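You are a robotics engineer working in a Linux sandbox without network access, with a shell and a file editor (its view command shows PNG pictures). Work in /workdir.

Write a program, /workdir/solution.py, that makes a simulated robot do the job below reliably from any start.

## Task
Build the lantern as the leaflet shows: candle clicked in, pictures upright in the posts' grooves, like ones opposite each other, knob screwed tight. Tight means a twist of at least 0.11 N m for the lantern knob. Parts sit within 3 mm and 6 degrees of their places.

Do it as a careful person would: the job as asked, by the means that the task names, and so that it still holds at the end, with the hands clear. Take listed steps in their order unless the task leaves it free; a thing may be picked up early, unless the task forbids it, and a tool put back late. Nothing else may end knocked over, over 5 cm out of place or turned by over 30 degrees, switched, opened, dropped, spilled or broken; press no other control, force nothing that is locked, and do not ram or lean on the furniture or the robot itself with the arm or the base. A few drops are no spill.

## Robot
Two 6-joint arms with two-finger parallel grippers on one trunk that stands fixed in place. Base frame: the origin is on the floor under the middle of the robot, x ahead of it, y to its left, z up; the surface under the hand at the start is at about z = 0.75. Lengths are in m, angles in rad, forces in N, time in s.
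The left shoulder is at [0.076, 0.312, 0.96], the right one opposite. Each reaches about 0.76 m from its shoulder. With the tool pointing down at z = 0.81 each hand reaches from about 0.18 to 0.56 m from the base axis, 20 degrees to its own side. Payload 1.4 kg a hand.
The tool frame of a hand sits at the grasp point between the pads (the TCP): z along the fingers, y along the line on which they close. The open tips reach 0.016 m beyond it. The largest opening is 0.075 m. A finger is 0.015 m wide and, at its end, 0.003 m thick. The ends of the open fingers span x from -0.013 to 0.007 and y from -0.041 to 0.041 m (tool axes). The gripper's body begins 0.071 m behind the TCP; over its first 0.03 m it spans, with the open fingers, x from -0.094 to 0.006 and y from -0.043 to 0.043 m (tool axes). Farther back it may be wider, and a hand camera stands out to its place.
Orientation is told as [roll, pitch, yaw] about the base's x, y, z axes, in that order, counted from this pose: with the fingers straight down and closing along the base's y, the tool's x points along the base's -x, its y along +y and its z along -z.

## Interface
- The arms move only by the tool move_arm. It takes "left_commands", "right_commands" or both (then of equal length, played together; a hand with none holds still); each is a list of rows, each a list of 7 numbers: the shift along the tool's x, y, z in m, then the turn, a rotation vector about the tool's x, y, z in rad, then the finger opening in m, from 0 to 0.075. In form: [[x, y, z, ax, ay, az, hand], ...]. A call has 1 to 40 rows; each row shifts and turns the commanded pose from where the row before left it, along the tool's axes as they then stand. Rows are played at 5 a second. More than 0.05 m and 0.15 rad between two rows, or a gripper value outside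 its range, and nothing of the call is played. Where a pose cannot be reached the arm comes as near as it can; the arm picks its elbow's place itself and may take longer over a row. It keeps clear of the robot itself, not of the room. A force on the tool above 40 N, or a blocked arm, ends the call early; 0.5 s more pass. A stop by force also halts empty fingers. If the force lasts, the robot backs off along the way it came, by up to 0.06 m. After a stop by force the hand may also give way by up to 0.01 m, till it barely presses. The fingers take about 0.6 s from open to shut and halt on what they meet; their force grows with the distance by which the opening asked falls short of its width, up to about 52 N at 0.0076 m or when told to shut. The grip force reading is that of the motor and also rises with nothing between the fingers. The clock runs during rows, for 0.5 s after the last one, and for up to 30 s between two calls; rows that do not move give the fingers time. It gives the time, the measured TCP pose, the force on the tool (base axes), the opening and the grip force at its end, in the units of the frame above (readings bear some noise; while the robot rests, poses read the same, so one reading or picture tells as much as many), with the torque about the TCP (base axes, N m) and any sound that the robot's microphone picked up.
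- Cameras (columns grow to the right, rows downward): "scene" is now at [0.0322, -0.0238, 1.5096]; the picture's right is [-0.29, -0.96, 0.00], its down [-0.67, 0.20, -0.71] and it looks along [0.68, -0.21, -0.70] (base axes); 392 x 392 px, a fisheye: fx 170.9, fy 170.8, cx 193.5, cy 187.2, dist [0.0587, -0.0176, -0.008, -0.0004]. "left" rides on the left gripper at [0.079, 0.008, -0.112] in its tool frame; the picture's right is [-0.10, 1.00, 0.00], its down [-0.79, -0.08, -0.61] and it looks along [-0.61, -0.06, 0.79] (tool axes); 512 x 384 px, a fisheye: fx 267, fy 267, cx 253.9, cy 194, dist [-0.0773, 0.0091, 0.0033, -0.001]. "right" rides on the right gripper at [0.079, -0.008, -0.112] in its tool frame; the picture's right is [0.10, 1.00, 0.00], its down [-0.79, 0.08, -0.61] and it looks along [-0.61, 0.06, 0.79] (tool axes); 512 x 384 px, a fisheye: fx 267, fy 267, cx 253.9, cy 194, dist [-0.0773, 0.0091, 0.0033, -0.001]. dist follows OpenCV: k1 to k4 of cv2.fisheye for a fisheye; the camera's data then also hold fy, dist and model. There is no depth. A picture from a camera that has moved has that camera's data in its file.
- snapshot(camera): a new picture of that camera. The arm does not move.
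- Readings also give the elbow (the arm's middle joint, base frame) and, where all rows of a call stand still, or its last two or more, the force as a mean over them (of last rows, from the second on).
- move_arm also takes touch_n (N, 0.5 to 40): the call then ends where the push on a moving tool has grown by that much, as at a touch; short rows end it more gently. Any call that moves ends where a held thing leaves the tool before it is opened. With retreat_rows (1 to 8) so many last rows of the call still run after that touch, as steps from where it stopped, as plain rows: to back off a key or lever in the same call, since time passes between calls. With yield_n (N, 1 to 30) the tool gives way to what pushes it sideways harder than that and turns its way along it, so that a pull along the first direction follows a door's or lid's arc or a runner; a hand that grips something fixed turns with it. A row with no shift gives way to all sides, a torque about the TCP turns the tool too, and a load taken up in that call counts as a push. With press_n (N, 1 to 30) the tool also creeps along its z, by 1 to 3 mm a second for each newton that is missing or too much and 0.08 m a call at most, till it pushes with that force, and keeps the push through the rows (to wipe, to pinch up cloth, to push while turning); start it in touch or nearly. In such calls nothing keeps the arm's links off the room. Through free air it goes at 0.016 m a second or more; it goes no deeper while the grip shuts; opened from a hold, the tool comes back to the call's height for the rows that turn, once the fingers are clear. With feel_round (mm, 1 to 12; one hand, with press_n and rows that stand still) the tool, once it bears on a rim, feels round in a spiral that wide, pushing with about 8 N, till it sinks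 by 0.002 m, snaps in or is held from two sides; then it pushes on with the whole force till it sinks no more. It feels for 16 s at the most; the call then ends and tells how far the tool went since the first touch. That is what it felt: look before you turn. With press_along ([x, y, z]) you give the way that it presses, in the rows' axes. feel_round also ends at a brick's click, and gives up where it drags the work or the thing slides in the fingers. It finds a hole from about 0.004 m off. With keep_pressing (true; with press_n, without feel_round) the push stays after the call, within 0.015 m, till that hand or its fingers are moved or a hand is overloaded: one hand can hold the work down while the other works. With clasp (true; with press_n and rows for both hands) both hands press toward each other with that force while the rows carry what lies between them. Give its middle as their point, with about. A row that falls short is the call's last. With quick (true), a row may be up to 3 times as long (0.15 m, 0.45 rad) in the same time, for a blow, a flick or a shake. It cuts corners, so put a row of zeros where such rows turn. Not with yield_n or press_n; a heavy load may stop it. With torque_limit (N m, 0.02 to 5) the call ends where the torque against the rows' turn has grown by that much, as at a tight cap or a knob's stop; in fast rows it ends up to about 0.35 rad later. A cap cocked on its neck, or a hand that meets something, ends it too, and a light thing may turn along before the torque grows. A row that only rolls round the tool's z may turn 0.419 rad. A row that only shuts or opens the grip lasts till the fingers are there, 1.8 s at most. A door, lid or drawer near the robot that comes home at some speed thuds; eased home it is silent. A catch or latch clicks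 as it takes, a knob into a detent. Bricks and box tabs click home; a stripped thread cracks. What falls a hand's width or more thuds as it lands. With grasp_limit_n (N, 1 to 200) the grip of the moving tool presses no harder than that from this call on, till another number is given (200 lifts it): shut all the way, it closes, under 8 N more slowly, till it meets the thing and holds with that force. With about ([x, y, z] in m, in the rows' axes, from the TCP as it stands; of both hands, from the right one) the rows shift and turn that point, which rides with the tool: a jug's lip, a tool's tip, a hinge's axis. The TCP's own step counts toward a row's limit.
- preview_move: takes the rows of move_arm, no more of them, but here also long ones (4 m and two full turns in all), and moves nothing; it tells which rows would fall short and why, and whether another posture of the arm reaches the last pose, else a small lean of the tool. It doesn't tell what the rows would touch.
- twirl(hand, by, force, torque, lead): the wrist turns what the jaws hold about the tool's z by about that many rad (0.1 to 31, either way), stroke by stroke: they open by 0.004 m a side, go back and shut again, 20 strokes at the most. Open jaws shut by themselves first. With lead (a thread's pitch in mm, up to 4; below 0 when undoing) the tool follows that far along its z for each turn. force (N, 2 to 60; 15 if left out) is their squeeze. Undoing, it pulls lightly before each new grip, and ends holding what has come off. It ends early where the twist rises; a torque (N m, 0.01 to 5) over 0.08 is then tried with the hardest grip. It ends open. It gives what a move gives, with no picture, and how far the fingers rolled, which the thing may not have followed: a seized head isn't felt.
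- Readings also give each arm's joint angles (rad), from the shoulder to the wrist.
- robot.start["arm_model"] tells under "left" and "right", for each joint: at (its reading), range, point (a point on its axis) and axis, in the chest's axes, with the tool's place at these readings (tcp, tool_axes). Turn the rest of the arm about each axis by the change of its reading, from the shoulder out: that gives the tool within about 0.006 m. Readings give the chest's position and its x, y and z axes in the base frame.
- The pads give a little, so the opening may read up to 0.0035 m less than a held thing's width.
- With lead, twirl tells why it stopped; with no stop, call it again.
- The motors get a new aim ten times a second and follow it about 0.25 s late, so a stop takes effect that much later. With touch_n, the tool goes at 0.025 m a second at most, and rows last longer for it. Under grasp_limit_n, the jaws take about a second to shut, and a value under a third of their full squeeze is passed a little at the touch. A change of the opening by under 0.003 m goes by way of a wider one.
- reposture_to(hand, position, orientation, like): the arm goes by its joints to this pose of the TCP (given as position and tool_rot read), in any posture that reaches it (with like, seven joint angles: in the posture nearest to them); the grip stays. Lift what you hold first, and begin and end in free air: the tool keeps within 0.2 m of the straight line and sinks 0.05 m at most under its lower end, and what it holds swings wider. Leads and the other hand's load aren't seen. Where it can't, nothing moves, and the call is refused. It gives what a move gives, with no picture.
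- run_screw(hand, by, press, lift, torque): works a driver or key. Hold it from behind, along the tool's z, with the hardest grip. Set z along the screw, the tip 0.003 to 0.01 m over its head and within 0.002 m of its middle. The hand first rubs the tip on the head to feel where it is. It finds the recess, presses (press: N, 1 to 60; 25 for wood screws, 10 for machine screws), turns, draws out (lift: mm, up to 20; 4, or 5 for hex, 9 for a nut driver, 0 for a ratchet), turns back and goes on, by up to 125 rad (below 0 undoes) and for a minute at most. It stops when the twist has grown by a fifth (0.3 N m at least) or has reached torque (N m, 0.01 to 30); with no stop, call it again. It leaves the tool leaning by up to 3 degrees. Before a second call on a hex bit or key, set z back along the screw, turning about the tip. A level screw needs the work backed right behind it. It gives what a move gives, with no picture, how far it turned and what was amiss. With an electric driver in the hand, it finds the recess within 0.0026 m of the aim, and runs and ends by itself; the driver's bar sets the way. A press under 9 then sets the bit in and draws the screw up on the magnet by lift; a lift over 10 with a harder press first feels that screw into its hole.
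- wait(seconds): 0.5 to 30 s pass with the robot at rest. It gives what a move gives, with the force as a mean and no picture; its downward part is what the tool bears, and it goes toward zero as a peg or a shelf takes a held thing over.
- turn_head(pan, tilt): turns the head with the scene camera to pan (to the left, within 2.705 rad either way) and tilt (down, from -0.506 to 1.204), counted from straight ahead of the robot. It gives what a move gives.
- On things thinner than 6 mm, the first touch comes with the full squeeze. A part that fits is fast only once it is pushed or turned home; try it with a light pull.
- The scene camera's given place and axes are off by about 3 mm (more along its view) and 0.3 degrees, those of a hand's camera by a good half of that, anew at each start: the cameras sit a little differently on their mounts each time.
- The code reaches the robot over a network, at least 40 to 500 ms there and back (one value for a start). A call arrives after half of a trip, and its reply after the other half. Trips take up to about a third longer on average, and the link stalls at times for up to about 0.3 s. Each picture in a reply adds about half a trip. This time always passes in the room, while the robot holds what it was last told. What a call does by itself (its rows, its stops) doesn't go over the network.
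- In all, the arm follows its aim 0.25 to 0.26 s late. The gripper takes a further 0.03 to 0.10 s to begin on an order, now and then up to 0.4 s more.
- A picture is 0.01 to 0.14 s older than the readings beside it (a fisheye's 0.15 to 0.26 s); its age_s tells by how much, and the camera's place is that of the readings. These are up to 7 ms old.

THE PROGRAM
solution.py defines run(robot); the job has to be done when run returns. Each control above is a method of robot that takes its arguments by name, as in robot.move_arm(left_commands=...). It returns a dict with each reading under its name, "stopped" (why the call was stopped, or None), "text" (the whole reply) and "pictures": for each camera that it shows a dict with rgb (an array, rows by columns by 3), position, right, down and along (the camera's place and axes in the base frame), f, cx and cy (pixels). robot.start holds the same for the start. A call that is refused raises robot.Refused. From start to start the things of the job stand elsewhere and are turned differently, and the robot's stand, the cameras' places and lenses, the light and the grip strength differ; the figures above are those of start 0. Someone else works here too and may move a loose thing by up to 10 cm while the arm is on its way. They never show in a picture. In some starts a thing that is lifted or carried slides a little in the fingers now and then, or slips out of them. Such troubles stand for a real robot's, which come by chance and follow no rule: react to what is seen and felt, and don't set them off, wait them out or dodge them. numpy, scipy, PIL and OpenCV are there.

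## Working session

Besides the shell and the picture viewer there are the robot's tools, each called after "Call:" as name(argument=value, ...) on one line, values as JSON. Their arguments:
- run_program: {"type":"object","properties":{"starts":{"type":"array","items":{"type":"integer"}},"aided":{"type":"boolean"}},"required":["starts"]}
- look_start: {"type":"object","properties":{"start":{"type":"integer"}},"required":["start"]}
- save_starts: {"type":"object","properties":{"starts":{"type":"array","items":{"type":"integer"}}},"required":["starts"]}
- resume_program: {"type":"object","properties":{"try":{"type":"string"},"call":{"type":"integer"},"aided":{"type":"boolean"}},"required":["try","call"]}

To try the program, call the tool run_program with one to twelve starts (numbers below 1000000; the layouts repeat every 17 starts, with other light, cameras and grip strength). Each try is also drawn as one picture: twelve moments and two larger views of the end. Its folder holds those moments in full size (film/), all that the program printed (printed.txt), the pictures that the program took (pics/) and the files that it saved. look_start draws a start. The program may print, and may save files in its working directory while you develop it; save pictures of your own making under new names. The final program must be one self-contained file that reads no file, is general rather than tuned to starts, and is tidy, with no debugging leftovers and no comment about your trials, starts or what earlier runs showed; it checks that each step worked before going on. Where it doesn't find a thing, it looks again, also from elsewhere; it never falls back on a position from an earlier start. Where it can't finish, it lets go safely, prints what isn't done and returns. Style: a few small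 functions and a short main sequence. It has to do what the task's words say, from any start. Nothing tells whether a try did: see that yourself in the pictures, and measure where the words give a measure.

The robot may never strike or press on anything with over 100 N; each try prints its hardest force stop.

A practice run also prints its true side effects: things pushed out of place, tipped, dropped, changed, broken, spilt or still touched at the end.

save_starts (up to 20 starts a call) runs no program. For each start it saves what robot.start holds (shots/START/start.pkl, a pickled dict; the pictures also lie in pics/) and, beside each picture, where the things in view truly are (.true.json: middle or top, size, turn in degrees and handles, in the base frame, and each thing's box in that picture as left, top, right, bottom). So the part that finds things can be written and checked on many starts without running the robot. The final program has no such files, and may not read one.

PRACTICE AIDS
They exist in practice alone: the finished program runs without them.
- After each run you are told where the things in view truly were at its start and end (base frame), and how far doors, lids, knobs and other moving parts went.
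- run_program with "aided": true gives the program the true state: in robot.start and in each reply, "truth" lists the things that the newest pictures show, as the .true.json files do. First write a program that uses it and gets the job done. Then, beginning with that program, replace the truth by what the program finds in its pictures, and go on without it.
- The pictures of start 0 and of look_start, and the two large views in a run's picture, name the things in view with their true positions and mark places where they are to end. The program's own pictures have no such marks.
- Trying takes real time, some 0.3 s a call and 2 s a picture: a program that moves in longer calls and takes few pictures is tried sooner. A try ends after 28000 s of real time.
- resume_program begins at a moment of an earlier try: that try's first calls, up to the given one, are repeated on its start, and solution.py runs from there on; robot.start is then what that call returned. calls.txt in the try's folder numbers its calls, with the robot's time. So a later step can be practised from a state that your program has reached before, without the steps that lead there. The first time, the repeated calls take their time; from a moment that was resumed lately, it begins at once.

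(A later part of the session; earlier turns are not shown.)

```bash
cd /workdir; ls; ls src dev; wc -l src/*.py; cp -r src dev/src_v5; cat src/a_geometry.py src/b_shapes.py
```

```text
dev
pics
runs
shots
solution.py
src
start0
dev:
a.png
b.png
b.sh
build.py
c1.py
c2.py
col.py
core.py
dim.json
draw.py
dry.py
e1.py
e2.py
e3.py
e4.py
ed.py
f1.py
f2.py
g1.py
g2.py
g3.py
g4.py
g5.py
g6.py
g7.py
hooks.py
k0.py
kin.py
kin_core.py
lib0.py
lib1.py
m0.py
m1.py
m2.py
m3.py
m4.py
m5.py
m6.py
m7.py
mask_left.npy
mask_right.npy
med_left.png
med_right.png
mont.py
probe.pkl
rp.py
src_v1
src_v2
src_v3
src_v4
t1.py
t2.py
t3.py
t4.py
t5.py
t6.py
t7.py
t8.py
t8_0.pkl
t8_7.pkl
t9.py
tab.py
vis0.py
x1.py
x2.py
x3.py
xp1.py
xp2.py
xp3.py
xp4.py
xp5.py
xp6.py
xp7.py
xp8.py
y1.py
y2.py
y3.py
y4.py
z1.py
z10.py
z11.py
z12.py
z13.py
z14.py
z15.py
z2.py
z3.py
z4.py
z5.py
z6.py
z7.pkl
z7.py
z8.py
z9.py

src:
a_geometry.py
b_shapes.py
c_view.py
d_world.py
e_arm.py
f_bench.py
g_build.py
h_job.py
  130 src/a_geometry.py
  149 src/b_shapes.py
  100 src/c_view.py
  180 src/d_world.py
  175 src/e_arm.py
  277 src/f_bench.py
  439 src/g_build.py
  140 src/h_job.py
 1590 total
"""Builds the lantern kit with two arms.

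Every part has a block model. The models are fitted to the pictures, and one Kalman filter keeps
the poses of the parts together with the errors of the arms and cameras. Grips and paths are
planned on these models, and every step is checked by a new look.
"""
import collections
import contextlib
import copy
import functools
import itertools
import re

import cv2
import numpy as np
from numpy.linalg import inv, norm
from scipy import ndimage
from scipy.spatial import ConvexHull
from scipy.spatial.transform import Rotation

MM, DEG = 1e-3, np.pi / 180
TABLE = 0.75
OPEN = 0.075
SIDE = {'left': 1, 'right': -1}
RNG = np.random.default_rng(0)


class Failed(Exception):
    """A step did not work."""


# ---------------------------------------------------------------- poses

def turn(axis, angle):
    """Rotation about x, y or z (0, 1, 2) as a 4 x 4 pose."""
    T, i, j = np.eye(4), (axis + 1) % 3, (axis + 2) % 3
    T[i, i] = T[j, j] = np.cos(angle)
    T[j, i], T[i, j] = np.sin(angle), -np.sin(angle)
    return T


def at(x=0.0, y=0.0, z=0.0, yaw=0.0):
    T = turn(2, yaw)
    T[:3, 3] = x, y, z
    return T


def twist(v):
    """The pose with shift v[:3] and rotation vector v[3:]."""
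    T = at(*v[:3])
    T[:3, :3] = cv2.Rodrigues(np.array(v[3:], float))[0]
    return T


def untwist(T):
    return np.r_[T[:3, 3], Rotation.from_matrix(T[:3, :3]).as_rotvec()]


def adjoint(T):
    """Carries a small motion from the axes of T to those that T is given in."""
    A = np.kron(np.eye(2), T[:3, :3])
    A[:3, 3:] = np.cross(T[:3, 3], T[:3, :3].T).T
    return A


def put(T, points):
    return np.asarray(points) @ T[:3, :3].T + T[:3, 3]


def unit(v):
    return v / np.maximum(norm(v, axis=-1, keepdims=True), 1e-12)


def heading(T):
    return np.arctan2(T[1, 0], T[0, 0])


def wrap(angle, period=2 * np.pi):
    return (angle + period / 2) % period - period / 2


def spread(*sigmas):
    """Covariance of a pose from its standard errors in mm (x, y, z) and degrees (about x, y, z)."""
    return np.diag((np.array(sigmas) * np.repeat([MM, DEG], 3)) ** 2)


# ---------------------------------------------------------------- kinematics

DOWN = np.diag([-1.0, 1, -1, 1])
JOINT_LOW = np.array([-2.58, -1.535, 0.45, -1.535, 0.035, -2.059])
JOINT_HIGH = np.array([3.02, 2.059, 3.054, 1.535, 3.106, 2.059])


def forward(side, q):
    """Tool pose at the joint angles q, with a point on each joint's axis and its direction."""
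    links = [(2, -side * q[0], (0.06, 0.3 * side, 0.96), -side), (1, q[1], (0.02, 0, 0), 1),
             (1, q[2] - np.pi / 2, (0, 0, 0.264), 1), (1, q[3] - np.pi / 2, (0.245, 0, 0.06), 1),
             (0, side * (q[4] - np.pi / 2), (0, 0, -0.074), side), (2, side * q[5], (0, 0, 0), side)]
    T, points, axes = np.eye(4), [], []
    for axis, angle, offset, sense in links:
        T = T @ at(*offset) @ turn(axis, angle)
        points.append(T[:3, 3])
        axes.append(sense * T[:3, axis])
    return T @ DOWN @ at(0.044, 0, 0.1663), np.array(points), np.array(axes)


def backward(side, T):
    """Joint angles for a tool pose; out of reach, the elbow comes out nearly straight."""
    wrist = put(T, [-0.044, 0, -0.1663]) - [0.06, 0.3 * side, 0.96]
    azimuth = np.arctan2(wrist[1], wrist[0])
    Q = turn(2, -azimuth) @ T
    pitch, out = np.arctan2(Q[0, 2], -Q[2, 2]), np.arcsin(np.clip(Q[1, 2], -1, 1))
    u, v = norm(wrist[:2]) - 0.02 - 0.074 * np.sin(pitch), wrist[2] + 0.074 * np.cos(pitch)
    upper, fore = 0.264, np.hypot(0.245, 0.06)
    bend = np.arccos(np.clip((u * u + v * v - upper ** 2 - fore ** 2) / (2 * upper * fore), -1, 0.99))
    shoulder = np.arctan2(u, v) - np.arctan2(fore * np.sin(bend), upper + fore * np.cos(bend))
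    elbow = bend + np.arctan2(0.06, 0.245)
    roll = heading(turn(0, -out) @ turn(1, pitch) @ Q @ DOWN)
    return np.array([-side * azimuth, shoulder, elbow, np.pi - pitch - shoulder - elbow,
                     np.pi / 2 + side * out, side * roll])


def leeway(q):
    """How far the joints are from their ends, the elbow from being nearly straight."""
    return min((q - JOINT_LOW).min(), (JOINT_HIGH - q).min())


def tool(x, y, z, yaw, tilt):
    """Tool pose whose fingers point down, and forward by tilt in the direction yaw."""
    return at(x, y, z, yaw) @ turn(1, -tilt) @ DOWN


# ---------------------------------------------------------------- models of the things (mm)

# colour against the table's: mean and deviation of log red/green, log blue/green and log green
COLOURS = {'brown': ((0.33, -0.12, -1.05), (0.12, 0.09, 0.45)), 'red': ((0.85, -0.2, -1.15), (0.22, 0.16, 0.4)),
           'green': ((-0.45, -0.2, -0.4), (0.18, 0.1, 0.3)), 'brass': ((0.23, -0.8, -0.6), (0.12, 0.28, 0.45)),
           'yellow': ((0.23, -0.8, -0.3), (0.1, 0.3, 0.35)), 'white': ((0.01, -0.05, 0.45), (0.05, 0.06, 0.17)),
           'paper': ((0.12, -0.11, -0.15), (0.06, 0.07, 0.3)), 'wood': ((0.17, -0.26, -0.03), (0.06, 0.08, 0.3)),
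           'flame': ((0.38, -0.85, -0.5), (0.1, 0.26, 0.45)), 'black': ((0.0, 0.05, -1.7), (0.1, 0.12, 0.5)),
           'wax': ((0.025, -0.07, 0.0), (0.04, 0.06, 0.55))}
SHARP, SOFT, SKIN = range(3)       # kinds of lines: edges that show, lines that don't, lines that show a face's colour
CORNERS = np.array([(1, 1), (-1, 1), (-1, -1), (1, -1)])


def hues(*names):
    return np.array([list(COLOURS).index(name) for name in names])


def box(length, width=None, x=0, y=0):
    return CORNERS * [length / 2, (width or length) / 2] + [x, y]


def disc(diameter, sides=24):
    angles = np.arange(sides) * 2 * np.pi / sides
    return diameter / 2 * np.c_[np.cos(angles), np.sin(angles)]


def block(colour, outline, z0, z1, top=None, shows='lusft'):
    """A prism or frustum; shows tells what can be made out: lower, upper and side edges, faces, top."""
    A, B = (np.c_[o, np.full(len(o), z)] * MM for o, z in ((outline, z0), (outline if top is None else top, z1)))
    A2, B2 = np.roll(A, -1, 0), np.roll(B, -1, 0)
    faces, up = unit(np.cross(B2 - A, B - A2)), np.tile([0, 0, 1.0], (len(A), 1))
    lines = {'l': (A, A2, faces, -up), 'u': (B, B2, faces, up), 's': (A, B, faces, np.roll(faces, 1, 0)),
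             'f': ((A + B) / 2, (A2 + B2) / 2, faces, faces), 't': (0.7 * B + 0.3 * B.mean(0), 0.7 * B2 + 0.3 * B.mean(0), up, up)}
    edges = [(*line, colour, SOFT if key not in shows else SKIN if key in 'ft' else SHARP)
             for key in lines for line in zip(*lines[key])]
    bounds = np.r_[np.eye(3), -np.eye(3)]
    planes = np.r_[ConvexHull(np.r_[A, B]).equations, np.c_[bounds, -(np.r_[A, B] @ bounds.T).max(0)]]
    return edges, np.unique(planes.round(6), axis=0)


def hole(outline, z):
    A = np.c_[outline, np.full(len(outline), z)] * MM
    return [(a, b, (0, 0, 1), (0, 0, 1), 'black', SHARP) for a, b in zip(A, np.roll(A, -1, 0))], None


def stressed(piece, times):
    """The edges that show of a piece, so many times over: short edges must hold their own against long ones."""
    return [edge for edge in piece[0] if edge[-1] == SHARP] * times, None


class Shape:
    """Convex solids, and points along their edges with the edge's direction and its two faces."""

    def __init__(self, *pieces, step=2 * MM):
        solids = [solid for _, solid in pieces if solid is not None]
        self.planes, self.firsts = np.concatenate(solids), np.cumsum([0] + [len(s) for s in solids[:-1]])
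        start, end, face1, face2, colour, kind = map(np.array, zip(*(e for edges, _ in pieces for e in edges)))
        counts = np.maximum(1, np.round(norm(end - start, axis=1) / step - 0.6)).astype(int)
        i = np.repeat(np.arange(len(counts)), counts)
        share = np.concatenate([np.arange(1, n + 1) / (n + 1) for n in counts])
        self.points = start[i] + share[:, None] * (end - start)[i]
        self.along, self.face1, self.face2 = unit(end - start)[i], face1[i], face2[i]
        self.colour, self.kind = hues(*colour)[i], kind[i]
        bend = (self.face1 * self.face2).sum(1)
        self.crease = (bend < 0.8) | (bend > 0.99999)
        self.middle = (self.points.min(0) + self.points.max(0)) / 2
        self.radius = norm(self.points - self.middle, axis=1).max()

    def skin(self, close):
        """The points whose colour tells the thing. The candle is a white spot from afar, a flame on wax from close by."""
        return (self.kind == SKIN) & ~np.isin(self.colour, hues('white') if close else hues('flame', 'wax'))

    def grown(self, margin):
        shape = copy.copy(self)
        shape.planes, shape.radius = self.planes - [0, 0, 0, margin], self.radius + margin
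        return shape

    def distance(self, points):
        """Roughly how far each point lies outside (below 0: inside)."""
        return np.maximum.reduceat(self.planes[:, :3] @ points.T + self.planes[:, 3:], self.firsts).min(0)

    def hides(self, eye, points, margin):
        """Which lines of sight enter one of the solids, grown by the margin."""
        rate = self.planes[:, :3] @ (points - eye).T + 1e-12
        cut = (margin - self.planes @ np.r_[eye, 1])[:, None] / rate
        leaves = np.minimum.reduceat(np.where(rate > 0, cut, 1), self.firsts)
        enters = np.maximum.reduceat(np.where(rate < 0, cut, 0), self.firsts)
        return ((np.minimum(leaves, 1) > enters) & (enters > 0)).any(0)


def roof(width, eave, collar, z0, z1):
    return Shape(block('green', box(width), 0, eave, shows='lu'), block('green', box(width), eave, 0.6 * z0, box(collar), 'f'),
                 block('red', box(collar), z0, z1), hole(box(14.6), z1))


def post_shape(section):
    return Shape(block('red', section, 11.3, 112, shows='lusf'), block('red', box(6.8), 0, 11.3, shows='s'),
                 block('red', box(6.8), 112, 121.3, shows='s'), block('red', box(6.8), 121.3, 123, box(5.5), 'u'),
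                 stressed(block('red', section, 11.3, 112, shows='l'), 7), stressed(block('red', section, 11.3, 112, shows='u'), 2))


@functools.lru_cache(None)
def hand_shape(opening):
    """Fingers, body, wrist and camera in the tool's axes, at an opening in mm."""
    levels = [(-69, 8, -94, 22), (-55, 10, -75, 21), (-30, 7.5, -36, 13.6), (-5, 5, -21.4, 8), (15.5, 6.5, -5.5, 3)]
    pieces = [block('black', box(100, 86, -44), -101, -71), block('black', box(75, 75, -44), -200, -101),
              block('black', box(46, 50, 90), -155, -118)]
    for sign in (1, -1):
        rings = [(box(near - far, thick, (near + far) / 2, sign * (opening + thick) / 2), z) for z, near, far, thick in levels]
        pieces += [block('black', a, z0, z1, b) for (a, z0), (b, z1) in zip(rings, rings[1:])]
    return Shape(*pieces, step=5 * MM)


PITCH = 46.1
POST_SECTION = np.array([(8, 8), (2, 8), (2, 4), (-2, 4), (-2, 8), (-8, 8), (-8, -8), (8, -8), (8, -2), (4, -2), (4, 2), (8, 2)])
SHAPES = {
    'base': Shape(block('brown', box(132), 0, 8), block('brown', box(120), 8, 21), block('brass', disc(41), 21, 30, shows='lus'),
                  hole(disc(36.8), 30), *(hole(box(7.6) + PITCH * c, 21) for c in CORNERS)),
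    'candle': Shape(block('wax', disc(34), 0, 33), block('white', disc(34), 32, 33, shows='t'),
                    block('flame', disc(5, 12), 35, 40, disc(8.6, 12), 's'),
                    block('flame', disc(8.6, 12), 40, 47, disc(6, 12), 'sf'), block('flame', disc(6, 12), 47, 55, disc(1, 12), 's')),
    'post': post_shape(POST_SECTION),
    'plain post': post_shape(box(16)),
    'blossom panel': Shape(block('paper', box(83, 3), 0, 100, shows='lusf')),
    'fish panel': Shape(block('yellow', box(83, 3), 0, 100, shows='lusf')),
    'top frame': Shape(block('brown', box(116), 0, 11), block('brown', box(13.6), 11, 75, shows='lusf'),
                       block('brass', disc(4.5, 12), 75, 89, shows='lus'),
                       *(hole(box(size) + pitch * c, 11) for size, pitch in ((7.6, PITCH), (25, 21.6)) for c in CORNERS)),
    'large roof': roof(146, 2, 34, 22, 36),
    'small roof': roof(94, 1, 26, 18, 30),
    'knob': Shape(block('brass', disc(20), 0, 16, shows='lsf'), block('brass', disc(27.4), 16, 27),
                  block('brass', disc(26), 27, 32, disc(10), 'sf'), block('brass', disc(10), 32, 38, disc(4), 'sf')),
    'rack': Shape(block('wood', box(280, 230), 0, 4, shows='ut'), block('wood', box(205, 39, -22, -85), 4, 20, shows='lus'),
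                  *(block('wood', box(14, 68, 52 * i - 102, 40), 4, 20, shows='') for i in range(4)), step=5 * MM),
    'leaflet': Shape(block('white', box(120, 410, 260, -275), 0, 250, box(10, 410, 300, -275)), step=20 * MM),
    'robot': Shape(block('black', box(400, 1000, -45), 700, 890), block('black', box(100, 100, -60), 890, 1400),
                   block('black', box(900, 2000, 580), 700, 750),
                   *(block('black', disc(130, 8) + [60, y], 890, 1020) for y in (300, -300)), step=50 * MM),
}
# the match at which a thing counts as seen, in the order in which things are fitted to a picture
SEEN = {'base': 0.6, 'large roof': 0.7, 'top frame': 0.6, 'small roof': 0.7, 'rack': 0.45, 'post': 0.5,
        'fish panel': 0.45, 'blossom panel': 0.4, 'knob': 0.55, 'candle': 0.38}
ROUND = ('candle', 'knob')
LEAN = {'base': 0.1, 'rack': 0.1, 'candle': 5, 'knob': 3}      # by how many degrees a thing may stand askew, if not by 1
UPRIGHT = np.eye(4)
LYING = {'candle': at(-0.0165, 0, 0.017) @ turn(1, np.pi / 2), 'knob': at(-0.02, 0, 0.01) @ turn(1, 81 * DEG),
         'post': at(-0.0615, 0, 0.008) @ turn(1, np.pi / 2)}
```

```bash
cd /workdir; cat src/g_build.py
```

```text
# ---------------------------------------------------------------- taking and putting down

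# floor: lowest height of the fingertips on the part, width: between them (mm); step: turn between its grips,
# alike: turn after which it fits its seat again (degrees); entry: height over the seat at which it meets it,
# clear: height at which it is free all round (mm); push: force that takes it home (N).
# A close fit is started askew: the part leans by cock (degrees), so that its corner (mm) dips in first,
# this far short of its place (mm), and is dragged (N) till that corner meets the walls.
Kind = collections.namedtuple('Kind', 'floor width step alike entry clear push corner cock short drag',
                              defaults=[(0, 0, 0), 0, 0, 0])
PANEL = Kind(80, 3, 180, 180, 100.5, 112, 3)
KINDS = {'base': Kind(22.5, 41, 15, 90, 0, 0, 0), 'candle': Kind(15.5, 34, 15, 15, 9.5, 10, 18),
         'post': Kind(88, 16, 90, 360, 11, 11, 3, (3.4, 3.4, 0), 7, 2.5, 1),
         'blossom panel': PANEL, 'fish panel': PANEL, 'top frame': Kind(50, 13.6, 90, 90, 11, 11, 6),
         'large roof': Kind(23.5, 34, 90, 90, 42, 78, 3, (-7, -7, 22), -4, 2, 0.5),
         'small roof': Kind(19.5, 26, 90, 90, 10, 42, 3, (-7, -7, 18), -4, 2, 0.5),
         'knob': Kind(10.5, 28, 15, 15, 13.5, 13, 2)}


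def grip_pose(kind, yaw, tilt, lean=0):
    """The tool's pose in the axes of a part that it holds."""
    height = kind.floor + 8.5 * (np.cos(tilt * DEG) + abs(np.sin(tilt * DEG)))
    return tool(0, 0, height * MM, yaw * DEG, 0) @ turn(0, lean * DEG) @ turn(1, -tilt * DEG) @ inv(PINCH)


def has_hold(arm, part):
    """Do the shut fingers stand as far apart as the part is wide?"""
    width = KINDS[part.name].width * MM
    return max(0.5 * MM, width - 7 * MM) < arm.opening < width + 3 * MM


class Seat:
    """Where a part belongs: a pose in a thing's axes, or on the table; posts are those that take the part."""

    def __init__(self, holder, local, posts=()):
        self.holder, self.local, self.posts = holder, local, posts

    @property
    def pose(self):
        T = self.local if self.holder is None else self.holder.pose @ self.local
        if len(self.posts) < 4:
            return T
        tops = np.array([put(inv(T) @ post.pose, [0, 0, 0.12])[:2] @ [1, 1j] for post in self.posts])
        return T @ at(tops.mean().real, tops.mean().imag, 0, np.angle(-((tops - tops.mean()) ** 4).sum()) / 4)

    def over(self, part, height):
        """The tool pose that has the held part this many mm over the seat."""
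        return self.pose @ at(z=height * MM) @ inv(part.local)

    def miss(self, part):
        """The part's place in the seat's axes, in mm."""
        return (inv(self.pose) @ part.pose)[:3, 3] / MM


class Carrier(Bench):
    """Takes parts and stands them on the table."""

    def holds(self, arm, part, pose, lift, leans=(0,)):
        """The grips (yaw and tilt) with which the arm can hold the part at this pose, with their cost and lean."""
        kind, found, obstacles = KINDS[part.name], {}, self.obstacles(arm, [self.other(arm), *part.family()])
        hand = hand_shape(round(kind.width + 22))
        for yaw, tilt, lean in itertools.product(range(0, 360, kind.step), range(0, 51, 5 if kind.step > 15 else 10), leans):
            T = pose @ grip_pose(kind, yaw, tilt, lean)
            if (yaw, tilt) in found and found[yaw, tilt][0] < 3 or leeway(backward(arm.side, T)) < -0.3:
                continue
            cost = max(strain(arm.joints_for(U)) for U in (T, T @ BACK, at(z=lift) @ T)) + abs(lean) / 2
            room = cost < np.inf and gap([(hand, T), (hand, T @ BACK)], obstacles, 12 * MM)
            if room > 1.5 * MM:
                found[yaw, tilt] = min(found.get((yaw, tilt), (np.inf,)), (cost + 4 * MM / room + ((tilt - 25) / 30) ** 2, lean))
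        return found

    def plan(self, part, pose):
        """The best way to get the part to the pose: cost, arm, grip, the same with its lean, and the part's turn in its seat."""
        kind, options = KINDS[part.name], []
        for arm in self.arms:
            takes = self.holds(arm, part, part.pose, 25 * MM, (0, 3, -3, 6, -6, 9, -9) if kind is PANEL else (0,))
            puts = takes and self.holds(arm, part, pose, (kind.clear + 12) * MM)
            crossing = arm.side * (pose[1, 3] - part.pose[1, 3]) > 0.03 and part is not self.base
            options += [(takes[a][0] + puts[b][0] + 1.5 * crossing, arm, a, takes[a][1], b[0] - a[0]) for a in takes for b in puts
                        if a[1] == b[1] and (b[0] - a[0]) % kind.alike == 0]
        if not options:
            return np.inf, None, None, None, None
        cost, arm, grip, lean, spin = min(options, key=lambda o: o[0])
        return cost, arm, grip_pose(kind, *grip), grip_pose(kind, *grip, lean), turn(2, spin * DEG)

    def take(self, part, seat):
        """Grips the part so that it can go to the seat, and lifts it."""
        kind = KINDS[part.name]
        _, arm, grip, leaning, spin = self.plan(part, seat.pose)
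        if arm is None:
            raise Failed(f'no grip takes the {part.name} to its place')
        if gap([(hand_shape(75), part.pose @ leaning @ BACK)], [(hand_shape(75), self.other(arm).pose)], 0.08) < 0.08:
            self.park(self.other(arm))
        arm.grip = (kind.width + 22) * MM
        self.travel(arm, part.pose @ leaning @ BACK)
        for offset in (at(z=-20 * MM), np.eye(4)):
            self.expect(arm, [part, self.rack] if part.parent is self.rack else [part])
            arm.line(part.pose @ leaning @ offset)
        arm.settle(part.pose @ leaning, PINCH[:3, 3], 1.2 * MM)
        arm.fingers(0)
        if not has_hold(arm, part):
            arm.fingers((kind.width + 22) * MM)
            arm.withdraw()
            raise Failed(f'the fingers missed the {part.name}')
        seat.local = seat.local @ spin
        self.lift(part, arm, grip)

    def lift(self, part, arm, grip):
        """Lifts the gripped part. A post that takes the rack along is put back."""
        origin, start = Seat(part.parent, part.local), arm.pose
        top = at(z=(25 if origin.holder in (None, self.rack) else KINDS[part.name].clear + 12) * MM) @ start
        part.set(arm, inv(grip), spread(0, 0, 0, 0, 0, 10 * (part is self.base)))
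        part.loosen(in_fingers(part, 1.5, 0.3, 1.5, 0.7, 2, 0.7))
        arm.line(top, free=False)
        self.rack.loosen(spread(2, 2, 0, 0, 0, 0.7) * (origin.holder is self.rack))
        if missing(self.check_hold(part), [self.rack]) and origin.holder is self.rack and part in self.posts:
            arm.line(start, free=False)
            if arm.pose[2, 3] < start[2, 3] + 5 * MM:
                self.release(part, origin)
                raise Failed('the post sticks in the rack')
            arm.line(top, free=False)

    def check_hold(self, part, watched=False):
        """Sees how the part sits in the fingers, even if it has slid. Of a panel only the other hand's camera can tell that."""
        if not has_hold(part.parent, part):
            raise Failed(f'the {part.name} has slipped out')
        blind = part in self.panels and not watched
        for slide in (1, 5):
            part.loosen(in_fingers(part, 1, 0.1, 1, 0.2, 2, 0.2) * (0 if blind else slide ** 2))
            views = [self.look(arm) for arm in (self.other(part.parent), part.parent)[not watched:]]
            if blind or not missing(views, [part]):
                return views
        raise Failed(f'the {part.name} does not show in the fingers')

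    def release(self, part, seat):
        """Lets go of the part and draws the hand back."""
        arm, foot = part.parent, part.pose
        arm.relax()
        arm.fingers((KINDS[part.name].width + 20) * MM)
        if seat.holder:
            part.set(seat.holder, seat.local, spread(1, 1, 1, 0.7, 0.7, 2))
        else:
            part.stand(foot, UPRIGHT, spread(4, 4, 2, 0.1, 0.1, 3))
        arm.withdraw()

    def set_down(self, part, seat):
        """Stands the held part on the table."""
        arm = part.parent
        self.travel(arm, seat.over(part, 15))
        with contextlib.suppress(Failed):
            self.check_hold(part)
        arm.settle(seat.over(part, 8), part.local[:3, 3], 1.5 * MM, 2)
        arm.line(seat.over(part, -8), free=False)
        self.release(part, seat)
        if not self.look(arm).seen.get(part):
            self.locate(part)


# ---------------------------------------------------------------- putting in

TRIES = 14
# A panel enters the grooves from the side, while it reaches down to this height over its seat (mm): one edge
# pushes a post back and sweeps over its face till the post drops onto it; then the other edge does the same.
# The stops on the way: mm along the panel, mm outward, and degrees by which the other edge is swung out.
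LATCH_HEIGHT = 86
LATCH_STOPS = [(-9, 2, 12), (0.5, 3.5, 12), (0.5, -4, 12), (9.5, 0, 12), (9.5, 0, 3), (0, 0, 3), (0, -4, 0), (0, 3.5, 0)]


def scatter(attempt):
    """A small shift of the aim, which spirals out from try to try."""
    return at(*0.45 * MM * np.sqrt(attempt) * np.array([np.cos(2.4 * attempt), np.sin(2.4 * attempt)]))


def askew(part, seat, side, height, short=1.0):
    """The tool pose that has the part leaning to this side, with its corner this many mm over the rim."""
    kind = KINDS[part.name]
    corner, (x, y) = at(*np.r_[side, 1] * kind.corner * MM), side * kind.cock * DEG
    place = at(*-short * side * kind.short * MM, (kind.entry + height) * MM)
    return seat.pose @ place @ corner @ turn(1, x) @ turn(0, -y) @ inv(part.local @ corner)


def swung(part, seat, end, along, out, angle, height=LATCH_HEIGHT):
    """The tool pose that has a panel at one of LATCH_STOPS, with this end (1 or -1) leading."""
    outward = np.sign(seat.local[:2, 3] @ seat.local[:2, 1])
    edge = at(end * (41.5 + along) * MM, outward * out * MM, height * MM, -end * outward * angle * DEG)
    return seat.pose @ edge @ at(-end * 41.5 * MM) @ inv(part.local)


class Builder(Carrier):
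    """Puts parts in their seats."""

    def easiest(self, part, choices, poses, extra=lambda choice: 0):
        """The choices in the order of how well the hand that holds the part gets to their poses."""
        arm, obstacles = part.parent, self.obstacles(part.parent, [self.other(part.parent)])
        return sorted(choices, key=lambda choice: extra(choice) + max(
            min(strain(arm.joints_for(T)), 9) + 9 * (gap(self.bodies(arm, T)[:1], obstacles) < 3 * MM) for T in poses(choice)))

    def sides(self, part, seat):
        """The sides to which the part can be dragged, the best first: away from the shoulder it slides most easily."""
        inward = unit(put(inv(seat.pose), [0.06, 0.3 * part.parent.side, 0])[:2])
        return self.easiest(part, CORNERS, lambda side: [askew(part, seat, side, 0)], lambda side: 3 * side @ inward)

    def ends(self, part, seat):
        return self.easiest(part, (1, -1), lambda end: [swung(part, seat, end, *LATCH_STOPS[0], h) for h in (LATCH_HEIGHT, 120)])

    def watch(self, part, seat, swing=0.0):
        """Points the free hand's camera at the seat, clear of the other hand's way."""
        arm, kind = part.parent, KINDS[part.name]
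        poses = [seat.over(part, h) for h in (kind.clear + 12, kind.entry / 2, 0)]
        if kind is PANEL:
            poses.append(swung(part, seat, self.ends(part, seat)[0], *LATCH_STOPS[0]))
            swing = swing / 2 + np.clip(wrap(heading(seat.pose) + np.pi / 2 - self.other(arm).bearing(seat.pose[:3, 3]), np.pi), -0.3, 0.3)
        else:
            poses += [askew(part, seat, side, 3) for side in self.sides(part, seat)[:2]]
        way = [(self.bodies(arm, T)[0][0].grown(ELBOW_ROOM), T) for T in poses] + self.bodies(arm, poses[0])
        try:
            view = self.face(self.other(arm), put(seat.pose, [0, 0, (kind.entry + kind.corner[2]) * MM]), 20 * DEG, swing, way)
        except Failed:
            return self.park(self.other(arm))
        if not any(view.seen.get(thing) for thing in seat.holder.family()):
            self.locate(self.base)
            self.park(self.other(arm))

    def observe(self, part):
        """Looks with both cameras, allowing for the lantern having given way to a touch."""
        self.base.loosen(spread(2, 2, 0, 0, 0, 1.5))
        if missing(self.check_hold(part, watched=True), self.base.family()):
            raise Failed('the lantern is not where it was')

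    def align(self, part, target, tolerance=1.1 * MM):
        """Brings the held part to where target() has the tool, as both hand cameras see it."""
        arm, corner = part.parent, np.multiply(KINDS[part.name].corner, [0, 0, MM])
        arm.line(at(z=3 * MM) @ target())
        for _ in range(3):
            arm.settle(target(), put(part.local, corner), tolerance, 3)
            self.observe(part)
            if norm((put(part.pose, corner) - put(target() @ part.local, corner))[:2]) < 1.2 * tolerance:
                return

    def sunk(self, part, seat):
        return seat.miss(part)[2] < KINDS[part.name].entry - 3 and norm(seat.miss(part)[:2]) < 8

    def tap(self, part, seat, attempt):
        """Lowers the part straight onto its seat, a few times, till it sinks."""
        arm, kind, origin = part.parent, KINDS[part.name], part.local[:3, 3]
        self.align(part, lambda: scatter(attempt) @ seat.over(part, kind.entry + 3))
        for again in range(3):
            if again:
                arm.line(scatter(attempt + again) @ seat.over(part, kind.entry + 8), free=False)
                arm.settle(scatter(attempt + again) @ seat.over(part, kind.entry + 3), origin, tries=2)
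            low = at(z=(kind.entry - 6 - seat.miss(part)[2]) * MM) @ arm.pose
            arm.line(low, step=3 * MM, free=False)
            arm.press(origin, (low, [0, 0, -1.5]), rows=3)
            if self.sunk(part, seat):
                return True

    def drag(self, part, seat, attempt):
        """Sets the part on the rim askew, drags it to the walls and stands it up; if it doesn't sink, stirs it."""
        arm, kind, side = part.parent, KINDS[part.name], self.sides(part, seat)[int(attempt % 3 == 2)]
        self.align(part, lambda: scatter(attempt) @ askew(part, seat, side, kind.clear - kind.entry + 3))
        corner, low = put(part.local, np.r_[side, 1] * kind.corner * MM), seat.over(part, kind.entry - 4)
        down, pull = np.array([0, 0, -2.0]), seat.pose[:3, :2] @ (side * kind.drag)
        rise = (put(arm.pose, corner) - put(askew(part, seat, side, 0), corner))[2]
        arm.line(at(z=-rise - 4.5 * MM) @ arm.pose, step=3 * MM, free=False)
        arm.press(corner, (askew(part, seat, side, -3, 0), down + pull), (low, down + 0.7 * pull), (low, down + pull / 2))
        if not self.sunk(part, seat) and norm(seat.miss(part)[:2]) < 5:
            arm.press(corner, *[(seat.pose @ turn(2, 2.5 * DEG * np.sin(1.6 * a)) @ inv(seat.pose) @ low,
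                                 down + pull / 3 + 0.07 * a * np.array([np.cos(a), np.sin(a), 0])) for a in np.arange(0, 13, 0.8)], rows=2)
        return self.sunk(part, seat)

    def latch(self, part, seat, attempt):
        """Works a panel's edges into the two grooves, and sees that both posts go along with it."""
        arm, end = part.parent, self.ends(part, seat)[int(attempt % 3 == 2)]
        self.align(part, lambda: swung(part, seat, end, *LATCH_STOPS[0], PANEL.entry + 10), 2 * MM)
        stops = [swung(part, seat, end, *stop) for stop in LATCH_STOPS]
        arm.line(stops[0])
        arm.line(*stops[1:], step=2 * MM, free=False)
        return self.in_grooves(part, seat)

    def in_grooves(self, part, seat):
        """Do both edges of the held panel lie in the grooves of their posts, however these lean?"""
        places = [post.local for post in seat.posts]
        for post in seat.posts:
            post.loosen(spread(0.2, 0.2, 0.1, 2, 2, 2))
        try:
            self.observe(part)
            mouths = [put(inv(part.pose) @ post.pose, [0, 0, 0.106]) / MM for post in seat.posts]
            return all(abs(x) < 49 and abs(y) < 2.2 for x, y, _ in mouths)
        finally:
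            for post, place in zip(seat.posts, places):
                post.set(self.base, place, spread(0.4, 0.4, 0.3, 0.7, 0.7, 2))

    def clicked(self):
        return self.sounds[-1:] == ['snap']

    def push_home(self, part, seat, attempt):
        """Pushes the started part down, and tells whether it has come home: the candle by its click, a panel by its depth, others by sight."""
        arm, kind, home = part.parent, KINDS[part.name], seat.over(part, 0)
        arm.line(home, step=5 * MM, free=False)
        arm.press(part.local[:3, 3], (home, [0, 0, -kind.push * (1 + 0.2 * min(attempt, 2))]), (home, [0, 0, -1]), rows=4)
        arm.relax()
        if part is self.candle:
            return self.clicked() or attempt >= 2       # a candle that does not click is let go and gripped anew
        if kind is not PANEL:
            self.observe(part)
        return self.sunk(part, seat) and seat.miss(part)[2] < 4

    def check_seated(self, part, seat):
        """Sees that the part has stayed in its seat; in doubt, from one more side."""
        self.base.loosen(spread(2, 2, 0, 0, 0, 1.5))
        views, slack = [self.look(arm) for arm in self.arms], 4.5 if part in self.panels else 2.7
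        if part is self.candle and not self.clicked():
            raise Failed('the candle has not clicked in')
        for arm in (*self.arms, None):
            if part is self.candle or any(view.seen.get(part) for view in views) and norm(seat.miss(part)) < slack:
                return
            if arm:
                self.park(self.other(arm))
                views = [self.face(arm, put(seat.pose, part.shape.middle), 30 * DEG)]
        raise Failed(f'the {part.name} does not sit in its place')

    def insert(self, part, seat):
        """Carries the held part to its seat and puts it in. Where it stays on the rim, it is lifted and aimed again."""
        arm, kind = part.parent, KINDS[part.name]
        start = self.latch if kind is PANEL else self.drag if kind.drag else self.tap
        self.watch(part, seat)
        self.travel(arm, seat.over(part, kind.clear + 12))
        for attempt in range(TRIES):
            if attempt % 4 == 3:
                self.watch(part, seat, 0.6 * (-1) ** (attempt // 4))
            self.observe(part)
            if start(part, seat, attempt) and self.push_home(part, seat, attempt):
                self.release(part, seat)
                return self.check_seated(part, seat)
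            self.raise_clear(part, seat)
        raise Failed(f'the {part.name} does not go in')

    def raise_clear(self, part, seat):
        """Lifts the held part straight out of its seat."""
        arm, rise = part.parent, KINDS[part.name].clear + 8 - seat.miss(part)[2]
        if rise > 0 and norm(seat.miss(part)[:2]) < 40:
            arm.relax()
            arm.line(at(z=rise * MM) @ arm.pose, free=False)
            self.base.loosen(spread(2, 2, 0, 0, 0, 1.5))


# ---------------------------------------------------------------- the knob

TWIST = 0.16                         # N m at which a stroke ends: tight is 0.11
NOTCH = 10 * DEG                     # from one pose of a stroke to the next
SQUEEZE = 22                         # N on the knob, so that the fingers slip before the thread is harmed


class Screwer(Builder):
    """Screws the knob on, in strokes about its axis."""

    def stroke(self, arm, holds, lift=5 * MM):
        """The longest run of tool poses that turns the knob clockwise with one of these holds, the flatter the worse."""
        axis, obstacles, runs = at(*self.frame.pose[:2, 3]), self.obstacles(arm, [self.other(arm), self.knob]), []

        def fits(T):
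            return (strain(arm.joints_for(T)) < 3 and strain(arm.joints_for(at(z=lift) @ T)) < 5
                    and gap([(hand_shape(45), T)], obstacles) > 4 * MM)

        for T in holds:
            first = arm.bearing(axis[:3, 3]) + 90 * DEG - heading(T @ DOWN)
            for good, run in itertools.groupby([axis @ turn(2, first - k * NOTCH) @ inv(axis) @ T for k in range(19)], fits):
                run = list(run)[:16]
                runs += [(len(run) - np.arccos(min(1, -T[2, 2])) / (5 * DEG), run)] if good and len(run) > 3 else []
        if not runs:
            raise Failed('the hand cannot turn the knob')
        return max(runs, key=lambda r: r[0])[1]

    def start_thread(self, knob, seat):
        """Sets the held knob on the stud and turns it, till the thread holds it against a light pull."""
        arm = knob.parent
        for attempt in range(TRIES):
            run = self.stroke(arm, [seat.over(knob, 8)], 20 * MM)
            seat.local = seat.local @ turn(2, heading(inv(seat.pose) @ run[0] @ knob.local))
            self.watch(knob, seat, 0.5 * (attempt % 3 - 1) * (attempt > 0))
            self.travel(arm, seat.over(knob, 24))
            self.check_hold(knob)
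            if any(self.tap(knob, seat, attempt + again) for again in range(3)):
                self.park(self.other(arm))
                arm.line(*[seat.pose @ at(z=8 * MM, yaw=-k * NOTCH) @ inv(knob.local) for k in range(1, len(run))],
                         step=14 * MM, free=False, push=2)
                arm.line(at(z=8 * MM) @ arm.pose, free=False)
                self.frame.loosen(spread(2, 2, 2, 1, 1, 3))
                self.check_hold(knob)
                if seat.miss(knob)[2] < 11:
                    arm.line(at(z=-3 * MM) @ arm.pose, free=False)
                    self.let_go(arm, seat, 7.5)
                    return arm
            self.raise_clear(knob, seat)
        raise Failed('the knob does not take the thread')

    def let_go(self, arm, seat, height):
        """Opens the fingers round the knob, which stays on the stud at about this height (mm)."""
        arm.relax()
        arm.fingers(0.045)
        self.knob.set(self.frame, seat.local @ at(z=height * MM), spread(0.5, 0.5, 1, 0.5, 0.5, 0))
        self.frame.loosen(spread(1, 1, 1, 0.5, 0.5, 2))

    def regrip(self, arm):
        """Turns the open hand back, looks, grips the knob anew, and gives the poses of the next stroke."""
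        def run():
            return self.stroke(arm, [at(*self.knob.pose[:3, 3]) @ grip_pose(KINDS['knob'], 0, tilt) for tilt in range(0, 46, 5)])

        poses = run()
        nearest = np.argmin([norm(untwist(inv(arm.pose) @ T)[3:]) for T in poses])
        if norm(untwist(inv(arm.pose) @ poses[nearest])[:3]) > 25 * MM:
            self.park(self.other(arm))
            self.travel(arm, poses[0] @ BACK)
            self.look(arm)
            poses, nearest = run(), 0
        arm.line(*poses[nearest::-3], poses[0], step=24 * MM)
        self.base.loosen(spread(2, 2, 0, 0, 0, 8))
        self.expect(arm, [self.knob])
        poses = run()
        arm.settle(poses[0], PINCH[:3, 3], 2 * MM, 2)
        arm.fingers(0, SQUEEZE)
        if not has_hold(arm, self.knob):
            raise Failed('the fingers missed the knob')
        return poses

    def tighten(self, arm, seat):
        """Turns the started knob till it lies on the roof and two strokes in a row end at the twist."""
        stalls = 0
        for _ in range(50):
            poses, height = self.regrip(arm), seat.miss(self.knob)[2]
            near = height < 2.5 or stalls
            with contextlib.suppress(Failed):
                arm.line(*poses[1:], step=(9 if near else 20) * MM, free=False, push=5 if near else 2, torque_limit=TWIST)
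            stalls = (stalls + 1) * arm.stalled
            self.let_go(arm, seat, max(0, height - len(poses) / 36))
            if stalls >= 2 and height < 3:
                return arm.withdraw()
        raise Failed('the knob does not come tight')
```

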